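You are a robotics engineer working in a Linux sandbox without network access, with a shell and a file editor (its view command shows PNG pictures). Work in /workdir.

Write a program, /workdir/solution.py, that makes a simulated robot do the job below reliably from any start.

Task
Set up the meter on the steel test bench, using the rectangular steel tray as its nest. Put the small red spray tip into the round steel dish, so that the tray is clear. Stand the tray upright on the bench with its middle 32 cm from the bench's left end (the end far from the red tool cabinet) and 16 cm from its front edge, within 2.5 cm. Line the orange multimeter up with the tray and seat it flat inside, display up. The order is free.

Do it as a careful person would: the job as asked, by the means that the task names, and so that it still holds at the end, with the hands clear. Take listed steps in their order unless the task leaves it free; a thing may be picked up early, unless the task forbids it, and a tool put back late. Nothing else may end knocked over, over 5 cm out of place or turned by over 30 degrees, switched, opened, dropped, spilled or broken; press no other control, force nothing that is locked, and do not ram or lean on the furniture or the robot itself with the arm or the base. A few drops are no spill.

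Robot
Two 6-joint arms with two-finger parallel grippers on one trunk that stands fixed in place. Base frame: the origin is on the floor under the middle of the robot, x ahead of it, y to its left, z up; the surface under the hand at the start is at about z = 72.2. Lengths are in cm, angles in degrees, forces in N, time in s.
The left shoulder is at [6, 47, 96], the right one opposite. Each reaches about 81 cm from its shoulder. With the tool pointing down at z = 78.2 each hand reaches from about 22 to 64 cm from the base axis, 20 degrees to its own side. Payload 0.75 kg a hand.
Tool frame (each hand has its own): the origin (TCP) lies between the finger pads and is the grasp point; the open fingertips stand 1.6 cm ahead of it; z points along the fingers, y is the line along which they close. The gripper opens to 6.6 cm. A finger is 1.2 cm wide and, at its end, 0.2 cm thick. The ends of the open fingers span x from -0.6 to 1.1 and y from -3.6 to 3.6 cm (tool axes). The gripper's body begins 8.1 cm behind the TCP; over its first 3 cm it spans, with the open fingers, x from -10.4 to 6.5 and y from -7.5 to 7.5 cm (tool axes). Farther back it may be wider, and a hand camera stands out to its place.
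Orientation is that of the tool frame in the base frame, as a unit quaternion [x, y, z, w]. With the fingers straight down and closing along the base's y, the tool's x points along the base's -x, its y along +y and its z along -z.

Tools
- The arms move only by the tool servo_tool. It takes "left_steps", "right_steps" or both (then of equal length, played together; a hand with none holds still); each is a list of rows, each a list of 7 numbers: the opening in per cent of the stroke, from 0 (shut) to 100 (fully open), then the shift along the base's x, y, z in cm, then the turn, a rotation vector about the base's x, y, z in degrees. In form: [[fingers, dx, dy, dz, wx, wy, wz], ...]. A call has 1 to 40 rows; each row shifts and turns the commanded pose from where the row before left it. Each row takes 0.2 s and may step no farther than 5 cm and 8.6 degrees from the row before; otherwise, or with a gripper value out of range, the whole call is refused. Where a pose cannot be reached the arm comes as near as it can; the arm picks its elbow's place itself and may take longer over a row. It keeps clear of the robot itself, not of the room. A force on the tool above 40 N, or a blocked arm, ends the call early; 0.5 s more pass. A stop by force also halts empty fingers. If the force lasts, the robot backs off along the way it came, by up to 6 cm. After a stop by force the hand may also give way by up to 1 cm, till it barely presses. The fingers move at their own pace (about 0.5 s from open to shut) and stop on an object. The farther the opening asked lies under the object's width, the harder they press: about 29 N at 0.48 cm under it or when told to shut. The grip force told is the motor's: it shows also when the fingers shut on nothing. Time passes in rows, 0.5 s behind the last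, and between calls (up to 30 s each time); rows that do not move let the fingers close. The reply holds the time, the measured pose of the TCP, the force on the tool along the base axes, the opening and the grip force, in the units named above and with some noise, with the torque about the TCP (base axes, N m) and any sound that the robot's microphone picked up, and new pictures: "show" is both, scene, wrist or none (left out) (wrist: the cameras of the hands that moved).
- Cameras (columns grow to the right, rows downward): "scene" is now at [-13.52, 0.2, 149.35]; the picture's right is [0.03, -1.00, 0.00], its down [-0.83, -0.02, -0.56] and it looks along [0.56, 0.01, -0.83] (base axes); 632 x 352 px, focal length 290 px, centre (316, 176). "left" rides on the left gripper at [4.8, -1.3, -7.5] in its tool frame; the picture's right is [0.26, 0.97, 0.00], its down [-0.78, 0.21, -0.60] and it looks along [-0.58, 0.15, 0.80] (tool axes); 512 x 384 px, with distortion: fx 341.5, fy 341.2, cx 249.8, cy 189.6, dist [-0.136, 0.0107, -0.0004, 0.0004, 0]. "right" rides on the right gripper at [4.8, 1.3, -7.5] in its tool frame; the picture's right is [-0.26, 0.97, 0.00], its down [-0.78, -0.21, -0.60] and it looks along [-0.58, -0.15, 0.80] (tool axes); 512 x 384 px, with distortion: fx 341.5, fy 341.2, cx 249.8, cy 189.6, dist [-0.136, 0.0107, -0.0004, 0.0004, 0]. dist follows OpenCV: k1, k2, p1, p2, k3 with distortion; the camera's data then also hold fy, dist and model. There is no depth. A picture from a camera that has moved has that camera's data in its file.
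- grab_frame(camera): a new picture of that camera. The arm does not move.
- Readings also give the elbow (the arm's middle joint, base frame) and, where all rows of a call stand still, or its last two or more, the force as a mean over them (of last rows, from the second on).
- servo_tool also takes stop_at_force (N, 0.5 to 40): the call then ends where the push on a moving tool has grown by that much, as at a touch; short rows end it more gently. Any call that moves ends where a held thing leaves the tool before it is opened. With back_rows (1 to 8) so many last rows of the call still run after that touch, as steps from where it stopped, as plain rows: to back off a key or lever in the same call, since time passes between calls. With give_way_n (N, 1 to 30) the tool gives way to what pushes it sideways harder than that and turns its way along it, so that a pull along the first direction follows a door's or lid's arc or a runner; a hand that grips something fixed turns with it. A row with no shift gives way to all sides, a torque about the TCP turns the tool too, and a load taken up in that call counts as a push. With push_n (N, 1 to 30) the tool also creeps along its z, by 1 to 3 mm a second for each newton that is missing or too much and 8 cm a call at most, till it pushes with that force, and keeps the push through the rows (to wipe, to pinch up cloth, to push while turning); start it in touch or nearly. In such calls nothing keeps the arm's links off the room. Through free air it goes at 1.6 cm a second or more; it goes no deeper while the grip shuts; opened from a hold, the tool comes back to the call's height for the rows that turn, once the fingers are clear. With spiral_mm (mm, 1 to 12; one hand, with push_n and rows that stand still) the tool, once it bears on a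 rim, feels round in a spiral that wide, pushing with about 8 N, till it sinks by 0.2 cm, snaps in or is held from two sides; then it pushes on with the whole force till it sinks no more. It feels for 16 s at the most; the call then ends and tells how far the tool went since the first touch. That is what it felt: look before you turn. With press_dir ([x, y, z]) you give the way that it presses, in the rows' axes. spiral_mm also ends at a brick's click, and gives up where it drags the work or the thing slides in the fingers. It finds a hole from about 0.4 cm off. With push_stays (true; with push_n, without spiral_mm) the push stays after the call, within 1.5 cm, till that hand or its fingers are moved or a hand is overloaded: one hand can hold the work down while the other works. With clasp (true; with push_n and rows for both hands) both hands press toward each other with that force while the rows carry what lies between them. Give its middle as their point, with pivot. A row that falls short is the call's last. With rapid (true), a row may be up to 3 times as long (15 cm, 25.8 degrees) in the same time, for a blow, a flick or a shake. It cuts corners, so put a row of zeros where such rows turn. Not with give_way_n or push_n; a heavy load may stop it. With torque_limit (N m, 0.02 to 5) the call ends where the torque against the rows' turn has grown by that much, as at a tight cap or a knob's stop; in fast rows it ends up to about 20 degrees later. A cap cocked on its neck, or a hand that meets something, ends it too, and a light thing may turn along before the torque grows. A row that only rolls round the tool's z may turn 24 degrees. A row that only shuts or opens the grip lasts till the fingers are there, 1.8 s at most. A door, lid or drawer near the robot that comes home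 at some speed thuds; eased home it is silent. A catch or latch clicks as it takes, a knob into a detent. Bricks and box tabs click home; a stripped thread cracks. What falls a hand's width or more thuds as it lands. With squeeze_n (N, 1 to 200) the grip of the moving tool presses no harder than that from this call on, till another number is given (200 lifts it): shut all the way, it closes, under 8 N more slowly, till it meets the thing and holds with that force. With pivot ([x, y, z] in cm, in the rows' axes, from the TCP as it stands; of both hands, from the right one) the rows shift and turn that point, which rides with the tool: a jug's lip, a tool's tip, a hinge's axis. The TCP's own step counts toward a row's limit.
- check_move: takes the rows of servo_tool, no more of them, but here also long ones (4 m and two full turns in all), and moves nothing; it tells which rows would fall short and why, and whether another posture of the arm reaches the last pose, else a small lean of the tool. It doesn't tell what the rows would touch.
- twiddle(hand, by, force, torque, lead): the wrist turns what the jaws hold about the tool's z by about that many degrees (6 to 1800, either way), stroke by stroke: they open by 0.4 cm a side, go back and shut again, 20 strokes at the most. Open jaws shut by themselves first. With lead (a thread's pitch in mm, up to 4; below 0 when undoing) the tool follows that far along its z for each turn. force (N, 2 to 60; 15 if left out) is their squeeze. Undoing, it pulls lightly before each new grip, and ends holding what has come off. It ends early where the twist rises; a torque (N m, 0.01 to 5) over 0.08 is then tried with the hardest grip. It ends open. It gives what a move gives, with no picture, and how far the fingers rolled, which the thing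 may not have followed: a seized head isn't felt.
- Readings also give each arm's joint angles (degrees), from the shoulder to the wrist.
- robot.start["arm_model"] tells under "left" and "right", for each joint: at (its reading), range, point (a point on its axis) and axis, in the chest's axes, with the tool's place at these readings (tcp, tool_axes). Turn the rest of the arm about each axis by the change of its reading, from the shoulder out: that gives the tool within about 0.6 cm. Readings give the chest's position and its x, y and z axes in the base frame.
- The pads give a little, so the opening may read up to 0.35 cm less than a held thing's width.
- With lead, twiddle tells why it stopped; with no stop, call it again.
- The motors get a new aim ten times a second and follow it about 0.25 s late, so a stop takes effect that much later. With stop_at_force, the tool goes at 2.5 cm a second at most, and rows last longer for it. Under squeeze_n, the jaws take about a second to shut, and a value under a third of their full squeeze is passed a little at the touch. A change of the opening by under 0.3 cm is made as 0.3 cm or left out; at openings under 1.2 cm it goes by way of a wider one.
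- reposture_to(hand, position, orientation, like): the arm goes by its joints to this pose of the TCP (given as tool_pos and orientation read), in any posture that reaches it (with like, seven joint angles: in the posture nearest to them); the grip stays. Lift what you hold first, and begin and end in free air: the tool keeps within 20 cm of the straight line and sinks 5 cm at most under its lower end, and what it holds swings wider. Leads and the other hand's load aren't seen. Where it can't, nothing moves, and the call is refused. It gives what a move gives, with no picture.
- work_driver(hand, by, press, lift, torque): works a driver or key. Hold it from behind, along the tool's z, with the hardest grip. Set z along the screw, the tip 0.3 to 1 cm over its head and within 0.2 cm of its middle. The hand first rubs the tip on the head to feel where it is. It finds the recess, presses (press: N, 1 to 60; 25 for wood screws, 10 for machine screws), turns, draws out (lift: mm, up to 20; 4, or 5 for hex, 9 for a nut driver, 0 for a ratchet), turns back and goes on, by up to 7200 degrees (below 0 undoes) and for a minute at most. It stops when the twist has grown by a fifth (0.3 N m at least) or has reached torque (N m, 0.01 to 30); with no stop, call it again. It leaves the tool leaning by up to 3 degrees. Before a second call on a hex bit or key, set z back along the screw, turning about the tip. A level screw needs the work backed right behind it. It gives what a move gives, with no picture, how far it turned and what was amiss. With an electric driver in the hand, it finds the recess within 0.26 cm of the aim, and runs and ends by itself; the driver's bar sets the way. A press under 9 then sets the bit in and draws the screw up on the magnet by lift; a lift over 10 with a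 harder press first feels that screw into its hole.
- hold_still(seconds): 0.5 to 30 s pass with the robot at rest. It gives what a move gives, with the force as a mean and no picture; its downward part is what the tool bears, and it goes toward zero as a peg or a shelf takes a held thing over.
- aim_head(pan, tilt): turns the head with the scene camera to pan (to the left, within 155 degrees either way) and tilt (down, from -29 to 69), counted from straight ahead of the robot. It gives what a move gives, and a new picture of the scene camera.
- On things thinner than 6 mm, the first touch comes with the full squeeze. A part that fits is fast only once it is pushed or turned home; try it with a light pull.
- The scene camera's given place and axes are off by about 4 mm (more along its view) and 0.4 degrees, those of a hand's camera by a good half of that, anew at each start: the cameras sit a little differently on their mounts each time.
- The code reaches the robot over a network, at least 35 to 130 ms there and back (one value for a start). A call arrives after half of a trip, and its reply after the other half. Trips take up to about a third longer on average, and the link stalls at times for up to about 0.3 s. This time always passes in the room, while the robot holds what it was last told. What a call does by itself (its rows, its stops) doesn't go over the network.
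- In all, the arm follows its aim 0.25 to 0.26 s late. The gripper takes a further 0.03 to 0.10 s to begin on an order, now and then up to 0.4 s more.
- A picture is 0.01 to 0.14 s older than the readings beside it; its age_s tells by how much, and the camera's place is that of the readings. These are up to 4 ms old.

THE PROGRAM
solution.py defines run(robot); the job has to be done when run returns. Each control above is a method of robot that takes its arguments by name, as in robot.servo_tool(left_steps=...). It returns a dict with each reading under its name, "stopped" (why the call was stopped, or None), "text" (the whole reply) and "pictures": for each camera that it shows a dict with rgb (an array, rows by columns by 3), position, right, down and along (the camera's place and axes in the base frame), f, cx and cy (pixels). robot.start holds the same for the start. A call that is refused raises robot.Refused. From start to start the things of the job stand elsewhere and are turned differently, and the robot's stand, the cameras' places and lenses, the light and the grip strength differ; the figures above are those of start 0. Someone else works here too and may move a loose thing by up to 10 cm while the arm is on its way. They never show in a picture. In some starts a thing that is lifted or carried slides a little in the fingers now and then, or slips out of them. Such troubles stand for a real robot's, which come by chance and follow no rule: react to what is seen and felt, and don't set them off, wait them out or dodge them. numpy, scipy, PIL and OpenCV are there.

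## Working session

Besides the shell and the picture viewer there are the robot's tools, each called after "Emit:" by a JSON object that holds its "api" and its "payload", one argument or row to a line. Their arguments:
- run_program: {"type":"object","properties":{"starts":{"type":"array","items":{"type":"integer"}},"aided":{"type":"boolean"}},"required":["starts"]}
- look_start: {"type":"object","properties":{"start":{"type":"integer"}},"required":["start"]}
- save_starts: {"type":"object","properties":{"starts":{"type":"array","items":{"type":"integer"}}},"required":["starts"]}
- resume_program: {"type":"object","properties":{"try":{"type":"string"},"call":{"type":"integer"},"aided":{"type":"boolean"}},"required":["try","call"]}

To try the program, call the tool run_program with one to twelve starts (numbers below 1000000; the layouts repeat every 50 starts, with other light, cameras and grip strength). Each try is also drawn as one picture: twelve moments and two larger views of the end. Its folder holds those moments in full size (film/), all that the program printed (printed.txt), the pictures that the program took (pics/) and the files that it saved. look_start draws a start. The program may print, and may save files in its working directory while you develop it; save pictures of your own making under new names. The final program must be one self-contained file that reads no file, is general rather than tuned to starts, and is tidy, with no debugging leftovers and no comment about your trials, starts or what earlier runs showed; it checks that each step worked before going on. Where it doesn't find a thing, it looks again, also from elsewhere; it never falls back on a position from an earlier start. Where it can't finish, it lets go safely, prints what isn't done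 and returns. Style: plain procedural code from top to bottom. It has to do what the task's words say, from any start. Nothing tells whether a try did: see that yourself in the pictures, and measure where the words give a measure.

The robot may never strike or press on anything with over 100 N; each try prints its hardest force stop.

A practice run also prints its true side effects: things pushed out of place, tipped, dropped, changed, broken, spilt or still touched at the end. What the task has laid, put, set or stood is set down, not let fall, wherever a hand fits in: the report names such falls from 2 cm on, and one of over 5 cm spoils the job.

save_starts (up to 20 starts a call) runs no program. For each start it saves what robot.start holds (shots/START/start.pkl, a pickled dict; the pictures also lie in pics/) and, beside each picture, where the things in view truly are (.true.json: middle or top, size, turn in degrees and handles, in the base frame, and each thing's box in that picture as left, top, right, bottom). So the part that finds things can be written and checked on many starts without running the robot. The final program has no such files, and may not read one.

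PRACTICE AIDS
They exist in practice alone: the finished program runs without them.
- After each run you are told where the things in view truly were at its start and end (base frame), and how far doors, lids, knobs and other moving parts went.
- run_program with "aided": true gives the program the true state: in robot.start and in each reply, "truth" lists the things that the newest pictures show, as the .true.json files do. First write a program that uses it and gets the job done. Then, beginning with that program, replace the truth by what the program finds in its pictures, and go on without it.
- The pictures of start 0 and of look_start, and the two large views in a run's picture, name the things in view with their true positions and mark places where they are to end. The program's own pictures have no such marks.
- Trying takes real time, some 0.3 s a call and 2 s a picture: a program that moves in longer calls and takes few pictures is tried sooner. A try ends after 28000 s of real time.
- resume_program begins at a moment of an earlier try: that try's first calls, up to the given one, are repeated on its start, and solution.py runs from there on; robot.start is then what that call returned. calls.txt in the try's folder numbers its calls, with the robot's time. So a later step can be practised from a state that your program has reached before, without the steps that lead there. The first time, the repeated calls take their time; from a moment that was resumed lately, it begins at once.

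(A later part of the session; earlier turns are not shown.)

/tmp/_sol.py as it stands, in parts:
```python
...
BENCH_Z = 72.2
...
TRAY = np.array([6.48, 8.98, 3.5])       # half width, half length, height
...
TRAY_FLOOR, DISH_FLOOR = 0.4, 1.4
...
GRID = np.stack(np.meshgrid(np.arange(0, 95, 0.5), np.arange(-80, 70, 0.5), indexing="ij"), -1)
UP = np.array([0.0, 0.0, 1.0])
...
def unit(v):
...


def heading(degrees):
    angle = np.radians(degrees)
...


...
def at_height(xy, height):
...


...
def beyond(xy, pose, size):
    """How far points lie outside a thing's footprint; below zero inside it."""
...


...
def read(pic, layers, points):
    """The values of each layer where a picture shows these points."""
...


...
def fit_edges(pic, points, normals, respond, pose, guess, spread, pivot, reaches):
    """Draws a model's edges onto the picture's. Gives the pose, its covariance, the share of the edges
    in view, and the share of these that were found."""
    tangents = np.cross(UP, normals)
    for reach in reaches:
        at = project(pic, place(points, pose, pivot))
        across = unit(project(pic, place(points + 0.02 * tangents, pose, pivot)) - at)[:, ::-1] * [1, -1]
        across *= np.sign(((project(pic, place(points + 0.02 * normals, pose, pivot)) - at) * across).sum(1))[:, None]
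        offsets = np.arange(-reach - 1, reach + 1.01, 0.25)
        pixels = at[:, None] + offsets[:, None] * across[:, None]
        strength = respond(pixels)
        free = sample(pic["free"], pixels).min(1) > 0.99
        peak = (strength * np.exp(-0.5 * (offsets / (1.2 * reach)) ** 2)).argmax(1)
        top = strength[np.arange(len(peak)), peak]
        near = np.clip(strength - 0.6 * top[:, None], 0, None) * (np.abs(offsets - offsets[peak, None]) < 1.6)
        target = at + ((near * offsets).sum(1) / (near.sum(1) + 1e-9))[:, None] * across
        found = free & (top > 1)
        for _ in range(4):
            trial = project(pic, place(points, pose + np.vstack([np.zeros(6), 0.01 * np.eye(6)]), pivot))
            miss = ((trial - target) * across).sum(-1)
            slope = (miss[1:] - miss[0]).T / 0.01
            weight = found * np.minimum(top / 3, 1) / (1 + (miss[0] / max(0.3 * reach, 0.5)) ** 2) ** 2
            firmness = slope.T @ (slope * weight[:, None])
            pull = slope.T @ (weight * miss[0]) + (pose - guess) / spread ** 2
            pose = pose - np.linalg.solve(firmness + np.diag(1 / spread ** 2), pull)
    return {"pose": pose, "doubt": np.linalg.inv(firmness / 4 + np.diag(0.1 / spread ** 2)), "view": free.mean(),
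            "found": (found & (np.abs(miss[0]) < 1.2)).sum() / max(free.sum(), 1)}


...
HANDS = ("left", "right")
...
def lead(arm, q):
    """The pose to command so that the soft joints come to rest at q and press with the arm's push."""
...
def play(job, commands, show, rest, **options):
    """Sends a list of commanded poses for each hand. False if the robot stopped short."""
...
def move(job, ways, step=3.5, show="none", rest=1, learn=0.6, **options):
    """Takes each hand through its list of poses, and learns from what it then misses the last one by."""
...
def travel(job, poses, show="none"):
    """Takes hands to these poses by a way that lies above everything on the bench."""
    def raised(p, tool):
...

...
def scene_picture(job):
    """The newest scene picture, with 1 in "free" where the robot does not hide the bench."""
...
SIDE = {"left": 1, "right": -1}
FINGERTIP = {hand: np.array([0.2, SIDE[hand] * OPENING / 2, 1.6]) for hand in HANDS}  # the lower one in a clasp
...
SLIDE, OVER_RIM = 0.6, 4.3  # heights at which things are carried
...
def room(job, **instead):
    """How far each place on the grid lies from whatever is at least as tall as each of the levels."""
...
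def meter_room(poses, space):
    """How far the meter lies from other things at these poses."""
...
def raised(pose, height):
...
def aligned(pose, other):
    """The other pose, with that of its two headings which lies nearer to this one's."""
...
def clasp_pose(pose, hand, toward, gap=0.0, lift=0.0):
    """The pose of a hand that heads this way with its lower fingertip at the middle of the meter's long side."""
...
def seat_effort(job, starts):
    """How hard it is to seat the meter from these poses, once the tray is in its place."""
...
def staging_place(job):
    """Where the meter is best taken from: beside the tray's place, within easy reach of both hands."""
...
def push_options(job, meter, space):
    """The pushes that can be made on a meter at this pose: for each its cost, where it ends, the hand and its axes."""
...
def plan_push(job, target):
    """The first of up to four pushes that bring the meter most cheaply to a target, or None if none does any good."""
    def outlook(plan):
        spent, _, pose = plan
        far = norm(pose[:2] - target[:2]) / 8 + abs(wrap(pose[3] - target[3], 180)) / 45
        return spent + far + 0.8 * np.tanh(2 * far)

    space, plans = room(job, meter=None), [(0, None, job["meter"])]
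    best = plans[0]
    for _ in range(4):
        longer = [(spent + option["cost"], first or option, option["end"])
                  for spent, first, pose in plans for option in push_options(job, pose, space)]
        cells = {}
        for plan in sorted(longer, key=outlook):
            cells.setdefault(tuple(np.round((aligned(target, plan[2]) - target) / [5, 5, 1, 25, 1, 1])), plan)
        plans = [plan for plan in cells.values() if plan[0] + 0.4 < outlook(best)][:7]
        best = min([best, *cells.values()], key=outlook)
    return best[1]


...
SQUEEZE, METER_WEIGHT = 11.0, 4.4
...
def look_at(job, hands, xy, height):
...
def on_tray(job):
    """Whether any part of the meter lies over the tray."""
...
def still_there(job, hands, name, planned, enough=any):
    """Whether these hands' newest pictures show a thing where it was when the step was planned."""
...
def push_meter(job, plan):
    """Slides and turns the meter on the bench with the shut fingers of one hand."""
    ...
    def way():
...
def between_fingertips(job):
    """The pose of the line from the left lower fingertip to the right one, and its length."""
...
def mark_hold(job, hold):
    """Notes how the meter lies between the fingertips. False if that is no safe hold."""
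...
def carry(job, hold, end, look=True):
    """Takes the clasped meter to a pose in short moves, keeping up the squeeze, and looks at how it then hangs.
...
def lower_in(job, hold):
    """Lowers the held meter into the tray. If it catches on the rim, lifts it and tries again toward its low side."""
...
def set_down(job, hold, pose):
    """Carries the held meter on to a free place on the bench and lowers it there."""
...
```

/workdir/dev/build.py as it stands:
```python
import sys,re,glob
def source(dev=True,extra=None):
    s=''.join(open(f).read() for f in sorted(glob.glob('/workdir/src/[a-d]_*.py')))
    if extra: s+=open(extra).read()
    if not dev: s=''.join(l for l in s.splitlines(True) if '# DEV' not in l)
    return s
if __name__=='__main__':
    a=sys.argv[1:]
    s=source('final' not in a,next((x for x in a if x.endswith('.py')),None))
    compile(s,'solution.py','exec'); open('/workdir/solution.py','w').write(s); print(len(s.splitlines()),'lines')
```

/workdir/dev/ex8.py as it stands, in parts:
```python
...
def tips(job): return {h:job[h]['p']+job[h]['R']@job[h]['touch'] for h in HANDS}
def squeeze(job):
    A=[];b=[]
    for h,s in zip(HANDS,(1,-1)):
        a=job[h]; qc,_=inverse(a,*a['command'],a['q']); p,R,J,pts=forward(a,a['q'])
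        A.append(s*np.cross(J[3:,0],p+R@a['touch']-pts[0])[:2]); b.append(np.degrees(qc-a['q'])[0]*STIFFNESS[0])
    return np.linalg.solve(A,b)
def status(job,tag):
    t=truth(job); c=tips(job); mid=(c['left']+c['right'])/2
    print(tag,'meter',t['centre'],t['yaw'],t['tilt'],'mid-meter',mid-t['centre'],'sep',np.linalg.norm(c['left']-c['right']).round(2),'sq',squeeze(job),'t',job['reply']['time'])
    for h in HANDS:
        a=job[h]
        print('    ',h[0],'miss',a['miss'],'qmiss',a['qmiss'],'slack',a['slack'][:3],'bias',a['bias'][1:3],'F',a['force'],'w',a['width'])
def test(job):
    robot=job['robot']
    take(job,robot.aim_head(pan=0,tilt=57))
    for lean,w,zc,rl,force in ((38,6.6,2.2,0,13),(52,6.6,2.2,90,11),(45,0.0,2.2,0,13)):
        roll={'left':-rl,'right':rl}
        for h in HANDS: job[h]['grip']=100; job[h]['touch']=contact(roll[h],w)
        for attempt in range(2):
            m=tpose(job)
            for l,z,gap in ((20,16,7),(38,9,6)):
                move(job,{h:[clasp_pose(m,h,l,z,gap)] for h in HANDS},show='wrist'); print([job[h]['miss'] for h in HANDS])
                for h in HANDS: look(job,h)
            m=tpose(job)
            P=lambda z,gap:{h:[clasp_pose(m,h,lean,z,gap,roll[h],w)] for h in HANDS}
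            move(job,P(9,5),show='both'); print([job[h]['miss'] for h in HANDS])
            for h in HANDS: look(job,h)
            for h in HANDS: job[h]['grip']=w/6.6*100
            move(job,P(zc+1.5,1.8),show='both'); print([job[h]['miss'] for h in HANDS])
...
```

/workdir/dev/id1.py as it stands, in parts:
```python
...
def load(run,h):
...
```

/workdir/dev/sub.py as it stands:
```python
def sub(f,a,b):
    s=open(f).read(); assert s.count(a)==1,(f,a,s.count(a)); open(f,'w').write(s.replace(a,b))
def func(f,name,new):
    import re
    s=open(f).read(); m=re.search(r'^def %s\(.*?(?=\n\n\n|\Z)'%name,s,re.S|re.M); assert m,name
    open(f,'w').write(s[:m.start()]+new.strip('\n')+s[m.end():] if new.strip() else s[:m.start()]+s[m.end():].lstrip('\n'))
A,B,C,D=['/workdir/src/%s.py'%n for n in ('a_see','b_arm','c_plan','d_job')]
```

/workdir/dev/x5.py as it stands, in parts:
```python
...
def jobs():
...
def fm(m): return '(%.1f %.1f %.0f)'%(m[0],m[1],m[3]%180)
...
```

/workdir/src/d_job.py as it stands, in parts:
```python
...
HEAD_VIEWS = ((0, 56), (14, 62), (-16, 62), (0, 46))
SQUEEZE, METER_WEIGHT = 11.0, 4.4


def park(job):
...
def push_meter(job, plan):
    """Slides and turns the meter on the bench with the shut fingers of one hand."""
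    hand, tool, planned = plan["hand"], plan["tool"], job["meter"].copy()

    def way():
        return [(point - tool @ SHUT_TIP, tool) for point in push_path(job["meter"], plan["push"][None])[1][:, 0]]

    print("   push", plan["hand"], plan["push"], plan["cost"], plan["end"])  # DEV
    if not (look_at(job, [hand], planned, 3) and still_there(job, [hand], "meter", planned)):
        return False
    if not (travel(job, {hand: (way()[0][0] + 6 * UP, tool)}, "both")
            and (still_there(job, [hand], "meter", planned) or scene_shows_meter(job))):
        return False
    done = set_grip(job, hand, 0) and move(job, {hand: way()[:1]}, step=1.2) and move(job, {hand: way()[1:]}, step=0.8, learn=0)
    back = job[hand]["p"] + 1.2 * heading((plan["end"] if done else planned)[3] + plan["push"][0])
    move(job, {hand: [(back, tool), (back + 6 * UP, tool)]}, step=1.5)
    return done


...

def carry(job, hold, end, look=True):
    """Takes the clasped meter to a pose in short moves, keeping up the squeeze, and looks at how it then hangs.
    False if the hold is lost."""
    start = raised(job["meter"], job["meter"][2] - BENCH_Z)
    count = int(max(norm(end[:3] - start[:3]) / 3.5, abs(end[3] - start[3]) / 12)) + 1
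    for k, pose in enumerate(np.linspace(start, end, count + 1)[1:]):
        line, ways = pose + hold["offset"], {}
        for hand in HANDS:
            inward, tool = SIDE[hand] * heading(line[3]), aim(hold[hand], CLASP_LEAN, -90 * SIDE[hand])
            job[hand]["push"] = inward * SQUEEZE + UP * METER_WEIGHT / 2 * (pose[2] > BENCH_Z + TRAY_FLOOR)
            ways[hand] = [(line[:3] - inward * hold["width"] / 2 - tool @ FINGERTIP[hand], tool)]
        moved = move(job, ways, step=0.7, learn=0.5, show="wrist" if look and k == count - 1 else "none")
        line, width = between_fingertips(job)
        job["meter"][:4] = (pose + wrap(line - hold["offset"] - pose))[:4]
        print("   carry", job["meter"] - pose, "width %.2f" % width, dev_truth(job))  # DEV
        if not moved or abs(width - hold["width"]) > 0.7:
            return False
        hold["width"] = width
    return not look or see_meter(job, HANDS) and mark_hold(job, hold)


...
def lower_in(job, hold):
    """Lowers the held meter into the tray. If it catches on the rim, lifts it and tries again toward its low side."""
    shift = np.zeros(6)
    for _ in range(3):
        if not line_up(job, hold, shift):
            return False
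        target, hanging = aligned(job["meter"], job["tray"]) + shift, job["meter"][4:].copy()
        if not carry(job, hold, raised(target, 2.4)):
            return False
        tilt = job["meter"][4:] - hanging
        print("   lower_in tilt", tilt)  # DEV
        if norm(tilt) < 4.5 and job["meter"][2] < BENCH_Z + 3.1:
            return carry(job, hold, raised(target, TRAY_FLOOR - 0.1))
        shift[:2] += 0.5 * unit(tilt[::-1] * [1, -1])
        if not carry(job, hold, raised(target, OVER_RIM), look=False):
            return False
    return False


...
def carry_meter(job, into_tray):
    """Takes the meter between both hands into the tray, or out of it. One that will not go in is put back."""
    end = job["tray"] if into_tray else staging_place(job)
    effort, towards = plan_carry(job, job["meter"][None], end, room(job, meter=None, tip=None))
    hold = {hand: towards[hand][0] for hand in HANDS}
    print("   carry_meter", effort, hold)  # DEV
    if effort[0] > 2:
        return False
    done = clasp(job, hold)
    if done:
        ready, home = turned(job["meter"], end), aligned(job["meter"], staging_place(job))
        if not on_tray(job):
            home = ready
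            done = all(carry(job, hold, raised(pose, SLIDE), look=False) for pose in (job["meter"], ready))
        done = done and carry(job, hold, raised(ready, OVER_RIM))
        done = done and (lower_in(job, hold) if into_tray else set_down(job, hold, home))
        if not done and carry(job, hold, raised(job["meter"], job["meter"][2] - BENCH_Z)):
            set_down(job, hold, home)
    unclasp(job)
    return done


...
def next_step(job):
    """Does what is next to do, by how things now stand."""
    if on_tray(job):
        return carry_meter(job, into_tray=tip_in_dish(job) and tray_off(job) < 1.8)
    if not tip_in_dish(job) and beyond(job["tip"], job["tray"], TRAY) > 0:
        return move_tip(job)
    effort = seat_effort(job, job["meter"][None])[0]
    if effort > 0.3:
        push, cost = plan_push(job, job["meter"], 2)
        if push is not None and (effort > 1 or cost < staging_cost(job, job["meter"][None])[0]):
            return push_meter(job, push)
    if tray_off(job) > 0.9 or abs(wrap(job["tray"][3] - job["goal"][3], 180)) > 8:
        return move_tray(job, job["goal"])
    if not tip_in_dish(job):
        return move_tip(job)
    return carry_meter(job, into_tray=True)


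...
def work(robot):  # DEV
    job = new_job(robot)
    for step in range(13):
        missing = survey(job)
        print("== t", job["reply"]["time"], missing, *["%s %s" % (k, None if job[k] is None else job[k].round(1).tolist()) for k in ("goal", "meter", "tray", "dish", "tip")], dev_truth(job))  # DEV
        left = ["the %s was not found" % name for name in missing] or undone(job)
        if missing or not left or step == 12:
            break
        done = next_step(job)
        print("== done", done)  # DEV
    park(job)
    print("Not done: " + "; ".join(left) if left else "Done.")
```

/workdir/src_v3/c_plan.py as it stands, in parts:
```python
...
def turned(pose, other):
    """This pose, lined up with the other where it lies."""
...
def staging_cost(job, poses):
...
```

```bash
cd /workdir; cat > dev/p2.py <<'EOF'
from x5 import *
import copy
J=pickle.load(open('/tmp/jobs.pkl','rb'))
ims=[]
for i in map(int,sys.argv[1:]):
    job=copy.deepcopy(J[i]); job['failed']=[]
    if beyond(job['tip'],job['tray'],TRAY)>0: job['tip']=job['dish'][:2]
    pic=scene_picture(job)
    top=read(pic,[pic['rgb']],at_height(GRID,1)).transpose(1,2,0).astype(np.uint8).copy()
    c=job['clutter']; top[...,0]=np.where(c>0,np.minimum(top[...,0].astype(int)+70,255),top[...,0])
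    top=top[20:150,60:270][::-1,::-1]
    ims.append(cv2.resize(top,None,fx=4,fy=4,interpolation=cv2.INTER_LINEAR))
    space=room(job,meter=None)
    o=push_options(job,job['meter'],space)
    print(i,len(o),meter_room(job['meter'][None],space))
    for p in sorted(o,key=lambda p:p['cost']):
        if p['push'][2]>=6: print(p['hand'][0],p['push'].round(1),'%.2f'%p['cost'],fm(p['end']))
cv2.imwrite('/workdir/viz/m.png',np.vstack(ims)[...,::-1])
EOF
cd dev && python3 p2.py 17 | head -70
```

```text
17 96 [5.]
r [90.   1.8  6. ] 0.40 (27.9 -7.4 13)
r [90.   1.8  8. ] 0.40 (27.4 -5.5 16)
r [90.   2.7  6. ] 0.40 (27.7 -7.4 18)
r [90.   0.9  6. ] 0.40 (28.1 -7.4 9)
r [90.   0.9  8. ] 0.40 (27.8 -5.4 10)
r [90.   0.9 10. ] 0.40 (27.4 -3.4 12)
r [90.  0.  6.] 0.40 (28.4 -7.3 4)
r [90.  0.  8.] 0.40 (28.2 -5.3 4)
r [90.  0. 10.] 0.40 (28.1 -3.3 4)
r [90.  -0.9  6. ] 0.41 (28.6 -7.3 179)
r [270.   -2.7   6. ] 0.45 (28.5 -19.3 170)
r [270.   -2.7   8. ] 0.45 (28.1 -21.3 166)
r [270.   -2.7  10. ] 0.45 (27.5 -23.2 161)
r [270.   -1.8   6. ] 0.45 (28.7 -19.3 175)
r [270.   -1.8   8. ] 0.45 (28.5 -21.3 172)
r [270.   -1.8  10. ] 0.45 (28.2 -23.3 169)
r [270.   -0.9   6. ] 0.45 (29.0 -19.3 179)
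r [270.   -0.9   8. ] 0.45 (28.9 -21.3 178)
r [270.   -0.9  10. ] 0.45 (28.8 -23.3 176)
r [270.   0.   6.] 0.45 (29.2 -19.3 4)
r [270.   0.   8.] 0.45 (29.3 -21.3 4)
r [270.   0.  10.] 0.45 (29.5 -23.3 4)
r [270.    0.9   6. ] 0.45 (29.4 -19.3 9)
r [270.    0.9   8. ] 0.45 (29.8 -21.3 10)
r [270.    0.9  10. ] 0.45 (30.2 -23.2 12)
r [90.  -0.9  8. ] 0.46 (28.7 -5.3 178)
r [90.  -0.9 10. ] 0.46 (28.8 -3.3 176)
r [270.    1.8  10. ] 0.46 (30.8 -23.1 19)
r [90.  -1.8  6. ] 0.47 (28.9 -7.3 175)
r [90.  -1.8  8. ] 0.47 (29.1 -5.3 172)
r [90.  -1.8 10. ] 0.47 (29.4 -3.4 169)
r [90.  -2.7  6. ] 0.48 (29.1 -7.3 170)
r [90.  -2.7  8. ] 0.48 (29.5 -5.4 166)
r [90.  -2.7 10. ] 0.48 (30.1 -3.5 161)
r [90.   1.8 10. ] 0.53 (26.8 -3.6 19)
r [90.   2.7  8. ] 0.53 (27.0 -5.6 22)
r [270.    1.8   6. ] 0.55 (29.7 -19.2 13)
r [270.    1.8   8. ] 0.55 (30.2 -21.2 16)
r [270.    2.7   6. ] 0.69 (29.9 -19.2 18)
r [270.    2.7   8. ] 0.72 (30.6 -21.1 22)
r [270.    2.7  10. ] 0.75 (31.4 -22.9 27)
```

View /workdir/viz/m.png

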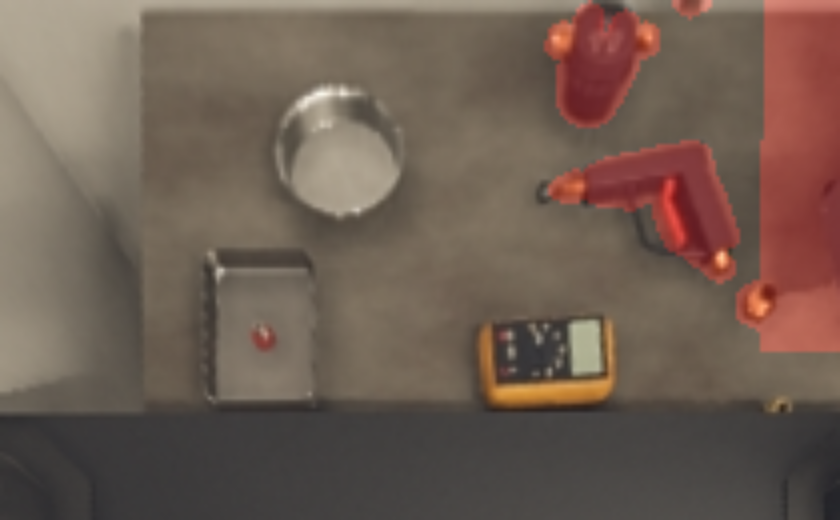

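```bash
cd /workdir; python3 - <<'EOF'
import sys; sys.path.insert(0,'dev')
from sub import *
sub(C,'''        return spent + far + 0.8 * np.tanh(2 * far)
''','''        return spent + 1.6 * far + 0.6 * np.tanh(2 * far)
''')
sub(C,'''    for _ in range(4):
        longer''','''    for _ in range(5):
        longer''')
sub(C,'up to four pushes','up to five pushes')
EOF
cat dev/S.py; cd dev && python3 p1.py 0 | cut -c1-420; python3 p1.py 1 17 0 26 5 12 | cut -c1-420
```

```text
import sys; sys.path.insert(0,'/workdir/dev')
from build import source as _source
open('/tmp/_sol.py','w').write(_source())
exec(compile(_source(),'/tmp/_sol.py','exec'))
from data import logs,things,sheet
class Fake:
    def __init__(s,start): s.start=start
def tp(t): return flat_pose(t['centre'],t['yaw'])
0 goal[32.  9.] tray(38.1 21.3 90) tgt(30.5 -9.2 90) 0.20 | (26.9 -6.7 4) e11.93 l[90.0, -2.7, 6.0] c0.48 0.7s>(26.5 -12.3 174) e11.65 r[270.0, -2.7, 10.0] c0.66 0.7s>(29.7 -2.0 162) e7.92 l[90.0, -2.7, 4.5] c0.41 0.7s>(27.1 -6.5 154) e7.43 r[270.0, 0.0, 6.0] c0.52 0.5s>(29.6 -1.9 152) e5.45 l[180.0, -5.8, 10.0] c0.76 0.6s>(35.1 -9.8 103) e0.44 r[90.0, -2.7, 4.5] c0.53 0.2s>(30.6 -9.6 93) e0.22
1 goal[48.  6.] tray(47.1 21.0 91) tgt(38.2 -9.0 90) 0.88 | (38.7 -12.6 77) e1.90 r[180.0, 5.8, 3.0] c0.40 0.2s>(39.2 -9.1 92) e1.06
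2 goal[33. 10.] tray(39.8 21.8 90) tgt(29.8 -8.5 90) 0.18 | (28.3 -9.0 38) e5.07 r[180.0, 5.8, 10.0] c0.41 0.4s>(32.2 -0.9 86) e0.14
3 goal[37. 10.] tray(44.6 22.1 90) tgt(29.8 -8.2 90) 0.21 | (38.3 -18.2 153) e11.59 r[0.0, -3.9, 6.0] c0.40 0.4s>(33.6 -15.3 133) e4.63 r[0.0, -5.8, 8.0] c0.42 0.2s>(30.4 -7.7 94) e0.24
4 goal[38.  6.] tray(42.7 16.9 91) tgt(29.6 -10.1 89) 0.36 | (32.4 -19.3 149) e6.71 r[90.0, 0.0, 8.0] c0.48 0.5s>(36.1 -12.5 152) e5.01 r[180.0, -5.8, 10.0] c0.45 0.4s>(31.1 -5.5 107) e1.33 l[0.0, -5.8, 4.5] c0.48 0.4s>(32.4 -9.5 85) e0.60 r[270.0, 0.9, 3.0] c0.45 0.2s>(30.3 -8.1 92) e0.44
5 goal[37.  4.] tray(33.9 16.1 90) tgt(29.9 -12.4 91) 0.61 | (30.9 -22.7 0) e14.70 r[90.0, -2.7, 10.0] c0.57 0.7s>(33.1 -13.7 165) e7.55 r[0.0, -5.8, 3.0] c0.40 0.5s>(36.2 -15.7 151) e5.47 r[180.0, -5.8, 10.0] c0.48 0.4s>(30.7 -7.4 98) e0.16
6 goal[33.  5.] tray(41.1 16.7 92) tgt(30.2 -11.0 90) 0.48 | (32.4 -20.8 144) e6.88 r[0.0, -5.8, 10.0] c0.77 0.5s>(27.3 -12.6 91) e0.41
7 goal[37. 16.] tray(44.3 27.8 90) tgt(36.4 -2.4 90) 0.44 | (30.1 -2.8 16) e8.70 l[90.0, 2.7, 4.5] c0.50 0.5s>(31.5 -6.8 25) e6.17 r[180.0, 5.8, 10.0] c0.49 0.4s>(38.7 1.4 76) e0.89 l[0.0, 3.9, 4.5] c0.40 0.2s>(36.9 -3.0 93) e0.44
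8 goal[37.  5.] tray(34.6 16.8 91) tgt(30.0 -11.0 90) 0.48 | (29.2 -12.9 91) e0.54
9 goal[41.  6.] tray(40.7 21.3 90) tgt(31.0 -9.0 90) 0.28 | (33.3 -17.1 128) e3.02 r[180.0, -5.8, 1.5] c0.40 0.3s>(34.8 -18.7 126) e4.40 r[0.0, -3.9, 10.0] c0.40 0.2s>(30.6 -9.9 96) e0.27
10 goal[33. 10.] tray(40.9 21.8 91) tgt(29.8 -8.8 90) 0.19 | (41.0 -8.0 89) e0.83 r[90.0, 0.0, 10.0] c0.82 0.4s>(32.2 -7.8 88) e0.28
11 goal[36.  5.] tray(40.0 16.7 90) tgt(30.2 -10.8 90) 0.46 | (29.3 -17.2 153) e7.66 r[90.0, -2.7, 8.0] c0.72 0.5s>(33.3 -11.5 140) e2.96 r[180.0, -5.8, 8.0] c0.41 0.4s>(29.7 -3.9 98) e0.22
12 goal[38.  5.] tray(37.1 12.2 90) tgt(29.5 -11.4 90) 0.48 | (31.9 -27.1 22) e15.65 r[0.0, 5.8, 10.0] c0.58 0.5s>(39.6 -20.2 76) e6.84 r[90.0, 1.8, 10.0] c0.45 0.4s>(29.2 -19.0 89) e1.78 r[0.0, 0.0, 8.0] c0.42 0.2s>(29.5 -11.4 85) e0.48
13 goal[37. 11.] tray(40.6 22.2 92) tgt(30.0 -7.9 90) 0.22 | (31.4 -11.9 79) e0.66 r[180.0, 3.9, 3.0] c0.40 0.2s>(30.9 -8.6 91) e0.24
17 goal[33.  6.] tray(32.8 21.5 91) tgt(29.8 -10.4 90) 0.42 | (28.8 -13.3 4) e12.95 r[90.0, 2.7, 6.0] c0.40 0.7s>(27.0 -6.9 12) e10.99 l[270.0, 1.8, 8.0] c0.86 0.7s>(29.9 -15.8 26) e9.19 r[0.0, 5.8, 10.0] c0.51 0.5s>(35.8 -8.3 75) e1.18 r[90.0, 2.7, 6.0] c0.50 0.4s>(30.3 -7.9 90) e0.86 l[180.0, 0.0, 3.0] c0.40 0.2s>(30.7 -10.4 94) e0.42
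19 goal[37.  5.] tray(36.8 20.6 90) tgt(30.7 -11.1 90) 0.51 | (32.6 -17.3 16) e11.12 r[0.0, 5.8, 10.0] c0.42 0.5s>(40.5 -10.5 66) e2.47 r[90.0, 2.7, 10.0] c0.50 0.4s>(30.7 -8.8 82) e0.74 l[180.0, 5.8, 1.5] c0.47 0.2s>(30.8 -10.6 86) e0.59
20 goal[38.  5.] tray(37.9 20.1 90) tgt(30.2 -11.0 91) 0.50 | (31.6 -9.7 91) e0.61
22 goal[35. 14.] tray(41.7 26.5 90) tgt(33.2 -4.6 90) 0.28 | (30.8 -9.8 47) e2.74 r[0.0, 5.8, 8.0] c0.40 0.4s>(33.2 -2.4 88) e0.42
26 goal[36.  5.] tray(36.8 13.4 91) tgt(30.5 -10.2 90) 0.42 | (33.1 -17.6 4) e13.41 r[270.0, 2.7, 8.0] c0.40 0.7s>(31.4 -9.2 20) e7.62 r[180.0, 5.8, 4.5] c0.40 0.6s>(35.9 -8.3 46) e3.42 l[0.0, 5.8, 6.0] c0.45 0.4s>(33.2 -13.2 77) e1.02 r[180.0, 5.8, 3.0] c0.40 0.4s>(33.7 -10.1 91) e0.68 r[270.0, 0.0, 3.0] c0.50 0.2s>(30.7 -10.6 94) e0.44
17 goal[33.  6.] tray(32.8 21.5 91) tgt(29.8 -10.4 90) 0.42 | (28.8 -13.3 4) e12.95 r[90.0, 2.7, 6.0] c0.40 0.7s>(28.2 -7.2 11) e11.04 l[270.0, 2.7, 6.0] c0.75 0.7s>(30.3 -13.3 25) e8.16 r[0.0, 5.8, 10.0] c0.41 0.5s>(36.8 -5.7 74) e1.16 l[180.0, 3.9, 4.5] c0.42 0.4s>(36.5 -10.6 89) e0.85 r[90.0, 0.0, 6.0] c0.50 0.2s>(30.8 -10.4 88) e0.45
0 goal[32.  9.] tray(38.1 21.3 90) tgt(30.5 -9.2 90) 0.20 | (26.9 -6.7 4) e11.93 l[90.0, -2.7, 6.0] c0.48 0.7s>(26.4 -12.7 171) e11.74 r[270.0, -2.7, 8.0] c0.65 0.7s>(29.6 -6.7 150) e5.28 r[180.0, -5.8, 10.0] c0.44 0.5s>(35.1 -14.9 102) e3.17 r[90.0, -2.7, 4.5] c0.45 0.4s>(30.6 -14.1 92) e1.78 r[0.0, 0.0, 4.5] c0.40 0.2s>(30.2 -8.4 94) e0.25
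26 goal[36.  5.] tray(36.8 13.4 91) tgt(30.5 -10.2 90) 0.42 | (33.1 -17.6 4) e13.41 r[270.0, 2.7, 8.0] c0.40 0.7s>(31.1 -10.8 22) e7.53 r[0.0, 5.8, 4.5] c0.77 0.5s>(27.4 -14.0 42) e5.86 r[180.0, 5.8, 8.0] c0.43 0.3s>(31.0 -7.6 82) e0.83 r[0.0, 3.9, 3.0] c0.47 0.2s>(30.9 -10.6 90) e0.46
5 goal[37.  4.] tray(33.9 16.1 90) tgt(29.9 -12.4 91) 0.61 | (30.9 -22.7 0) e14.70 r[90.0, -2.7, 10.0] c0.57 0.7s>(33.4 -12.8 162) e6.78 r[180.0, -5.8, 6.0] c0.45 0.5s>(28.8 -9.9 135) e3.00 r[0.0, -3.9, 10.0] c0.41 0.4s>(32.9 -18.0 102) e1.89 r[180.0, -1.9, 6.0] c0.40 0.4s>(31.4 -12.3 92) e0.68
12 goal[38.  5.] tray(37.1 12.2 90) tgt(29.5 -11.4 90) 0.48 | (31.9 -27.1 22) e15.65 r[0.0, 5.8, 10.0] c0.58 0.6s>(38.7 -20.6 68) e6.83 r[90.0, 0.9, 10.0] c0.42 0.4s>(28.9 -17.4 77) e1.51 r[0.0, 1.9, 6.0] c0.41 0.2s>(28.7 -11.3 91) e0.43
```

```bash
cd /workdir; python3 - <<'EOF'
import sys; sys.path.insert(0,'dev')
from sub import *
func(D,'clasp','''
def squeeze(job):
    """Has both hands press toward each other from where they now are."""
    inward = heading(between_fingertips(job)[0][3])
    for hand in HANDS:
        job[hand].update(slack=np.zeros(6), bias=np.zeros(6), push=SIDE[hand] * inward * SQUEEZE)
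    return play(job, {hand: [lead(job[hand], job[hand]["q"])] for hand in HANDS}, "none", 1)


def clasp(job, hold):
    """Brings both lower fingertips against the meter, looking again on the way. False if it is not between them."""
    planned = job["meter"].copy()

    def poses(gaps, lift):
        return {hand: clasp_pose(job["meter"], hand, hold[hand], gap, lift) for hand, gap in zip(HANDS, gaps)}

    def go(gaps, lift, **options):
        return move(job, {hand: [pose] for hand, pose in poses(gaps, lift).items()}, **options)

    for hand in HANDS:
        job[hand]["touch"] = FINGERTIP[hand]
    return (look_at(job, HANDS, planned, 3) and still_there(job, HANDS, "meter", planned, all)
            and travel(job, poses((3, 3), 6), "wrist") and still_there(job, HANDS, "meter", planned)
            and go((1.5, 1.5), 1.5, step=2, show="wrist") and still_there(job, HANDS, "meter", planned)
            and go((0.7, 0.9), 0.2, step=1) and go((0.15, 0.6), 0, step=0.4)
            and move(job, {"right": [poses((0, -0.3), 0)["right"]]}, step=0.4, learn=0)
            and squeeze(job) and squeeze(job) and mark_hold(job, hold))
''')
sub(D,'''def carry(job, hold, end, look=True):''','''def carry(job, hold, end, look=True, force=SQUEEZE):''')
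sub(D,'''/ 3.5, abs(end[3]''','''/ 4.6, abs(end[3]''')
sub(D,'''inward * SQUEEZE + UP * METER_WEIGHT''','''inward * force + UP * METER_WEIGHT''')
sub(D,'''        if not carry(job, hold, raised(target, 2.4)):''','''        if not carry(job, hold, raised(target, 2.1)):''')
sub(D,'''job["meter"][2] < BENCH_Z + 3.1:
            return carry(job, hold, raised(target, TRAY_FLOOR - 0.1))''','''job["meter"][2] < BENCH_Z + 3.0:
            return carry(job, hold, raised(target, TRAY_FLOOR - 0.1), force=0.6 * SQUEEZE)''')
sub(D,'''        ready, home = turned(job["meter"], end), aligned(job["meter"], staging_place(job))
        if not on_tray(job):
            home = ready
            done = all(carry(job, hold, raised(pose, SLIDE), look=False) for pose in (job["meter"], ready))
        done = done and carry(job, hold, raised(ready, OVER_RIM))
        done = done and (lower_in(job, hold) if into_tray else set_down(job, hold, home))
''','''        home, lifted = aligned(job["meter"], staging_place(job)), raised(job["meter"], OVER_RIM)
        if not on_tray(job):
            home = job["meter"].copy()
            lifted[:2] += 1.2 * unit(lifted[:2] - job["left"]["points"][1, :2])  # spares the left elbow a bend under load
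        done = carry(job, hold, lifted) and (lower_in(job, hold) if into_tray else set_down(job, hold, home))
''')
sub(D,'''    effort = seat_effort(job, job["meter"][None])[0]
    if effort > 0.3:
        push, cost = plan_push(job, job["meter"], 2)
        if push is not None and (effort > 1 or cost < staging_cost(job, job["meter"][None])[0]):
            return push_meter(job, push)
''','''    target = staging_place(job)
    now, best = seat_effort(job, np.array([job["meter"], target]))
    print("   effort %.2f %.2f" % (now, best), target)  # DEV
    push = plan_push(job, target) if now > best + 0.2 else None
    if push is not None:
        return push_meter(job, push)
''')
sub(D,'''    back = job[hand]["p"] + 1.2''','''    if not done:
        job["failed"].append((hand, plan["from"]))
    back = job[hand]["p"] + 1.2''')
sub(D,'for step in range(13):','for step in range(MOST_STEPS + 1):')
sub(D,'step == 12:','step == MOST_STEPS:')
sub(D,'SQUEEZE, METER_WEIGHT = 11.0, 4.4\n','SQUEEZE, METER_WEIGHT = 11.0, 4.4\nMOST_STEPS = 18\n')
EOF
python3 dev/build.py
```

```text
1354 lines
```

Emit:
{"api": "run_program", "payload": {
  "starts": [0,1,4,5,6,9,12,17],
  "aided": true
}}

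```text
start 0: the program ran to its end; ended at 299 s after 114 calls; force stops 12, the hardest at 49 N; side effects: none; picture: runs/025_start0/film.png
truly, at the start (base frame, cm): red spray tip middle [38.6, 22.0, 74.0], turned -90.0 degrees; parts dish top [53.3, 2.8, 73.6], turned -103.0 degrees; steel drip tray middle [38.6, 22.0, 73.9], turned -90.0 degrees; the steel test bench top [37.0, 15.0, 72.2], turned -90.0 degrees; orange multimeter middle [27.4, -6.4, 75.0], turned 5.0 degrees; drip tray top [38.6, 22.0, 72.6], turned -90.0 degrees; steel parts dish middle [53.3, 2.8, 74.3], turned -103.0 degrees; black spray gun middle [51.9, -23.7, 73.8], turned -80.0 degrees; brass hose nipple middle [22.0, -36.2, 73.9], turned -50.0 degrees; black filter housing middle [68.6, -18.3, 76.6], turned -90.0 degrees; brass hose union middle [42.6, -39.4, 73.7], turned -110.0 degrees
truly, at the end (base frame, cm): red spray tip middle [52.0, 4.6, 75.0], turned -78.0 degrees; parts dish top [53.3, 2.8, 73.6], turned -103.0 degrees; steel drip tray middle [32.0, 10.0, 73.9], turned -90.0 degrees; the steel test bench top [37.0, 15.0, 72.2], turned -90.0 degrees; orange multimeter middle [29.8, -8.2, 75.0], turned 94.0 degrees; drip tray top [32.0, 10.0, 72.6], turned -90.0 degrees; motor shaft middle [27.8, -59.4, 83.5], turned to 0.0 degrees (shut 0.0, open 360.0); brass hose nipple middle [22.0, -36.2, 73.9], turned -50.0 degrees; brass hose union middle [42.6, -39.4, 73.7], turned -110.0 degrees; black spray gun middle [51.9, -23.7, 73.8], turned -80.0 degrees
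truly, parts that move: motor shaft turns from 0 (shut) to 360 (open) degrees: 0 at the start, 0 to 0 on the way, 0 at the end; speed dial of the drive turns from 0 (shut) to 240 (open) degrees: 0 at the start, 0 to 0 on the way, 0 at the end
['== done F', '== done T', '== done T', '== done T', '== done T', '== done T', 'Stopped: ', '== done F', 'Stopped: ', '== done F', 'Stopped: ', '== done F', 'Stopped: ', '== done F', 'Stopped: ', '== done F', 'Stopped: ', '== done F', 'Stopped: ', '== done F', 'Stopped: ', '== done F', 'Stopped: ', '== done F', 'Stopped: ', '== done F', 'Stopped: ', '== done F', 'Stopped: ', '== done F'] Not done: the meter is not seated in the tray

start 1: the program ran to its end; ended at 292 s after 122 calls; force stops 2, the hardest at 40 N; side effects: none; picture: runs/025_start1/film.png
truly, at the start (base frame, cm): red spray tip middle [47.0, 20.5, 74.0], turned -90.0 degrees; parts dish top [67.1, 14.0, 73.6], turned -113.0 degrees; steel drip tray middle [47.0, 20.5, 73.9], turned -90.0 degrees; the steel test bench top [52.0, 10.0, 72.2], turned -90.0 degrees; orange multimeter middle [38.0, -13.0, 75.0], turned 77.0 degrees; drip tray top [47.0, 20.5, 72.6], turned -90.0 degrees; steel parts dish middle [67.1, 14.0, 74.3], turned -113.0 degrees; brass hose nipple middle [37.0, -41.2, 73.9], turned -50.0 degrees; black spray gun middle [60.3, -25.2, 73.8], turned -80.0 degrees; brass hose union middle [51.0, -40.9, 73.7], turned -110.0 degrees
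truly, at the end (base frame, cm): red spray tip middle [68.1, 14.2, 75.0], turned -46.0 degrees; parts dish top [67.1, 14.0, 73.6], turned -113.0 degrees; steel drip tray middle [47.1, 5.7, 73.9], turned -92.0 degrees; the steel test bench top [52.0, 10.0, 72.2], turned -90.0 degrees; orange multimeter middle [44.6, -8.8, 75.0], turned 87.0 degrees; drip tray top [47.1, 5.7, 72.6], turned -92.0 degrees; brass hose nipple middle [37.0, -41.2, 73.9], turned -50.0 degrees; motor shaft middle [42.8, -64.4, 83.5], turned to 0.0 degrees (shut 0.0, open 360.0); brass hose union middle [51.0, -40.9, 73.7], turned -110.0 degrees
truly, parts that move: motor shaft turns from 0 (shut) to 360 (open) degrees: 0 at the start, 0 to 0 on the way, 0 at the end
['== done T', '== done T', '== done T', '== done T', 'Stopped: ', '== done F', '== done T', 'Stopped: ', '== done F', '== done T', '== done F', '== done T', '== done F', '== done F', '== done F', '== done F', '== done F', '== done F', '== done F', '== done F'] Not done: the meter is not seated in the tray

start 4: the program ran to its end; ended at 286 s after 112 calls; force stops 14, the hardest at 51 N; side effects: none; picture: runs/025_start4/film.png
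truly, at the start (base frame, cm): red spray tip middle [42.2, 17.0, 74.0], turned -90.0 degrees; parts dish top [57.3, -6.0, 73.6], turned -80.0 degrees; steel drip tray middle [42.2, 17.0, 73.9], turned -90.0 degrees; the steel test bench top [42.0, 10.0, 72.2], turned -90.0 degrees; orange multimeter middle [31.6, -19.6, 75.0], turned 150.0 degrees; drip tray top [42.2, 17.0, 72.6], turned -90.0 degrees; steel parts dish middle [57.3, -6.0, 74.3], turned -80.0 degrees; brass hose nipple middle [27.0, -41.2, 73.9], turned -50.0 degrees; black spray gun middle [55.5, -28.7, 73.8], turned -80.0 degrees; brass hose union middle [46.2, -44.4, 73.7], turned -110.0 degrees
truly, at the end (base frame, cm): red spray tip middle [56.2, -7.4, 75.0], turned -112.0 degrees; parts dish top [57.3, -6.0, 73.6], turned -80.0 degrees; steel drip tray middle [37.0, 5.6, 73.9], turned -91.0 degrees; the steel test bench top [42.0, 10.0, 72.2], turned -90.0 degrees; orange multimeter middle [29.3, -5.7, 75.0], turned 89.0 degrees; drip tray top [37.0, 5.6, 72.6], turned -91.0 degrees; brass hose nipple middle [27.0, -41.2, 73.9], turned -50.0 degrees; motor shaft middle [32.8, -64.4, 83.5], turned to 0.0 degrees (shut 0.0, open 360.0); brass hose union middle [46.2, -44.4, 73.7], turned -110.0 degrees
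truly, parts that move: motor shaft turns from 0 (shut) to 360 (open) degrees: 0 at the start, 0 to 0 on the way, 0 at the end
['== done T', '== done T', '== done T', '== done T', 'Stopped: ', '== done F', 'Stopped: ', '== done F', 'Stopped: ', '== done F', 'Stopped: ', '== done F', 'Stopped: ', '== done F', 'Stopped: ', '== done F', 'Stopped: ', '== done F', 'Stopped: ', '== done F', 'Stopped: ', '== done F', 'Stopped: ', '== done F', 'Stopped: ', '== done F', 'Stopped: ', '== done F', 'Stopped: ', '== done F', 'Stopped: ', '== done F'] Not done: the meter is not seated in the tray

start 5: the program ran to its end; ended at 263 s after 106 calls; force stops 0; side effects: none; picture: runs/025_start5/film.png
truly, at the start (base frame, cm): red spray tip middle [34.4, 17.0, 74.0], turned -90.0 degrees; parts dish top [58.9, 5.2, 73.6], turned 108.0 degrees; steel drip tray middle [34.4, 17.0, 73.9], turned -90.0 degrees; the steel test bench top [42.0, 10.0, 72.2], turned -90.0 degrees; orange multimeter middle [31.2, -22.1, 75.0], turned -180.0 degrees; drip tray top [34.4, 17.0, 72.6], turned -90.0 degrees; black spray gun middle [47.7, -28.7, 73.8], turned -80.0 degrees; black filter housing middle [64.4, -23.3, 76.6], turned -90.0 degrees; steel parts dish middle [58.9, 5.2, 74.3], turned 108.0 degrees; brass hose nipple middle [27.0, -41.2, 73.9], turned -50.0 degrees; brass hose union middle [38.4, -44.4, 73.7], turned -110.0 degrees; drive isolator middle [73.6, -16.1, 120.9], turned to 0.0 degrees (shut 0.0, open 90.0)
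truly, at the end (base frame, cm): red spray tip middle [60.0, 5.1, 75.0], turned -28.0 degrees; parts dish top [58.9, 5.2, 73.6], turned 108.0 degrees; steel drip tray middle [36.5, 5.8, 73.9], turned -85.0 degrees; the steel test bench top [42.0, 10.0, 72.2], turned -90.0 degrees; orange multimeter middle [37.1, 5.9, 75.4], turned 94.0 degrees; brass hose nipple middle [27.0, -41.2, 73.9], turned -50.0 degrees; motor shaft middle [32.8, -64.4, 83.5], turned to 0.0 degrees (shut 0.0, open 360.0); brass hose union middle [38.4, -44.4, 73.7], turned -110.0 degrees; black spray gun middle [47.7, -28.7, 73.8], turned -80.0 degrees
truly, parts that move: drive isolator turns from 0 (shut) to 90 (open) degrees: 0 at the start, 0 to 0 on the way, 0 at the end; motor shaft turns from 0 (shut) to 360 (open) degrees: 0 at the start, 0 to 0 on the way, 0 at the end
['== done T', '== done T', '== done T', '== done T', '== done T', '== done F', '== done T', '== done T'] Done.

start 6: the program ran to its end; ended at 196 s after 74 calls; force stops 0; side effects: none; picture: runs/025_start6/film.png
truly, at the start (base frame, cm): red spray tip middle [40.6, 17.0, 74.0], turned -90.0 degrees; parts dish top [60.6, 2.0, 73.6], turned -90.0 degrees; steel drip tray middle [40.6, 17.0, 73.9], turned -90.0 degrees; the steel test bench top [37.0, 10.0, 72.2], turned -90.0 degrees; orange multimeter middle [31.6, -20.8, 75.0], turned -36.0 degrees; drip tray top [40.6, 17.0, 72.6], turned -90.0 degrees; drive isolator middle [68.6, -16.1, 120.9], turned to 0.0 degrees (shut 0.0, open 90.0); steel parts dish middle [60.6, 2.0, 74.3], turned -90.0 degrees
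truly, at the end (base frame, cm): red spray tip middle [60.8, 2.0, 75.0], turned -26.0 degrees; parts dish top [60.6, 2.0, 73.6], turned -90.0 degrees; steel drip tray middle [32.4, 5.2, 73.9], turned -90.0 degrees; the steel test bench top [37.0, 10.0, 72.2], turned -90.0 degrees; orange multimeter middle [32.3, 5.2, 75.4], turned -90.0 degrees; brass hose nipple middle [22.0, -41.2, 73.9], turned -50.0 degrees; motor shaft middle [27.8, -64.4, 83.5], turned to 0.0 degrees (shut 0.0, open 360.0); brass hose union middle [44.6, -44.4, 73.7], turned -110.0 degrees; black spray gun middle [53.9, -28.7, 73.8], turned -80.0 degrees
truly, parts that move: drive isolator turns from 0 (shut) to 90 (open) degrees: 0 at the start, 0 to 0 on the way, 0 at the end; motor shaft turns from 0 (shut) to 360 (open) degrees: 0 at the start, 0 to 0 on the way, 0 at the end
['== done T', '== done T', '== done T', '== done T', '== done T', '== done T'] Done.

start 9: the program ran to its end; ended at 166 s after 68 calls; force stops 0; side effects: none; picture: runs/025_start9/film.png
truly, at the start (base frame, cm): red spray tip middle [42.0, 20.7, 74.0], turned -90.0 degrees; parts dish top [62.6, 14.0, 73.6], turned 160.0 degrees; steel drip tray middle [42.0, 20.7, 73.9], turned -90.0 degrees; the steel test bench top [47.0, 10.0, 72.2], turned -90.0 degrees; orange multimeter middle [33.7, -18.1, 75.0], turned -53.0 degrees; drip tray top [42.0, 20.7, 72.6], turned -90.0 degrees; steel parts dish middle [62.6, 14.0, 74.3], turned 160.0 degrees; black spray gun middle [55.3, -25.0, 73.8], turned -80.0 degrees; brass hose nipple middle [32.0, -41.2, 73.9], turned -50.0 degrees; brass hose union middle [46.0, -40.6, 73.7], turned -110.0 degrees
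truly, at the end (base frame, cm): red spray tip middle [64.0, 14.5, 75.0], turned -56.0 degrees; parts dish top [62.6, 14.0, 73.6], turned 160.0 degrees; steel drip tray middle [43.0, 5.6, 73.9], turned -89.0 degrees; the steel test bench top [47.0, 10.0, 72.2], turned -90.0 degrees; orange multimeter middle [43.1, 5.9, 75.4], turned -88.0 degrees; brass hose nipple middle [32.0, -41.2, 73.9], turned -50.0 degrees; motor shaft middle [37.8, -64.4, 83.5], turned to 0.0 degrees (shut 0.0, open 360.0); brass hose union middle [46.0, -40.6, 73.7], turned -110.0 degrees
truly, parts that move: motor shaft turns from 0 (shut) to 360 (open) degrees: 0 at the start, 0 to 0 on the way, 0 at the end
['== done T', '== done T', '== done T', '== done T', '== done T'] Done.

start 12: the program ran to its end; ended at 192 s after 72 calls; force stops 0; side effects: none; picture: runs/025_start12/film.png
truly, at the start (base frame, cm): red spray tip middle [37.0, 13.0, 74.0], turned -90.0 degrees; parts dish top [58.1, 1.1, 73.6], turned 2.0 degrees; steel drip tray middle [37.0, 13.0, 73.9], turned -90.0 degrees; the steel test bench top [42.0, 10.0, 72.2], turned -90.0 degrees; orange multimeter middle [31.3, -26.7, 75.0], turned -158.0 degrees; drip tray top [37.0, 13.0, 72.6], turned -90.0 degrees; steel parts dish middle [58.1, 1.1, 74.3], turned 2.0 degrees; brass hose nipple middle [27.0, -41.2, 73.9], turned -50.0 degrees; black spray gun middle [50.3, -32.6, 73.8], turned -80.0 degrees
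truly, at the end (base frame, cm): red spray tip middle [58.7, 0.7, 75.0], turned -32.0 degrees; parts dish top [58.1, 1.1, 73.6], turned 2.0 degrees; steel drip tray middle [37.7, 5.0, 73.9], turned -90.0 degrees; the steel test bench top [42.0, 10.0, 72.2], turned -90.0 degrees; orange multimeter middle [38.0, 4.6, 75.4], turned -90.0 degrees; brass hose nipple middle [27.0, -41.2, 73.9], turned -50.0 degrees; motor shaft middle [32.8, -64.4, 83.5], turned to 0.0 degrees (shut 0.0, open 360.0); brass hose union middle [41.0, -48.3, 73.7], turned -110.0 degrees; black spray gun middle [50.3, -32.6, 73.8], turned -80.0 degrees
truly, parts that move: motor shaft turns from 0 (shut) to 360 (open) degrees: 0 at the start, 0 to 0 on the way, 0 at the end
['== done T', '== done T', '== done T', '== done T', '== done T', '== done T'] Done.

start 17: the program ran to its end; ended at 255 s after 94 calls; force stops 0; side effects: none; picture: runs/025_start17/film.png
truly, at the start (base frame, cm): red spray tip middle [32.0, 21.5, 74.0], turned -90.0 degrees; parts dish top [52.0, 11.5, 73.6], turned 2.0 degrees; steel drip tray middle [32.0, 21.5, 73.9], turned -90.0 degrees; the steel test bench top [37.0, 10.0, 72.2], turned -90.0 degrees; orange multimeter middle [28.2, -13.2, 75.0], turned -176.0 degrees; drip tray top [32.0, 21.5, 72.6], turned -90.0 degrees; steel parts dish middle [52.0, 11.5, 74.3], turned 2.0 degrees
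truly, at the end (base frame, cm): red spray tip middle [53.0, 11.9, 75.0], turned -70.0 degrees; parts dish top [52.0, 11.5, 73.6], turned 2.0 degrees; steel drip tray middle [32.8, 5.2, 73.9], turned -91.0 degrees; the steel test bench top [37.0, 10.0, 72.2], turned -90.0 degrees; orange multimeter middle [32.8, 5.6, 75.4], turned -90.0 degrees; motor shaft middle [27.8, -64.4, 83.5], turned to 0.0 degrees (shut 0.0, open 360.0); brass hose union middle [36.0, -39.9, 73.7], turned -110.0 degrees; black spray gun middle [45.3, -24.3, 73.8], turned -80.0 degrees
truly, parts that move: motor shaft turns from 0 (shut) to 360 (open) degrees: 0 at the start, 0 to 0 on the way, 0 at the end; drive isolator turns from 0 (shut) to 90 (open) degrees: 0 at the start, 0 to 0 on the way, 0 at the end
['== done T', '== done T', '== done T', '== done T', '== done T', '== done T', '== done T', '== done T'] Done.
```

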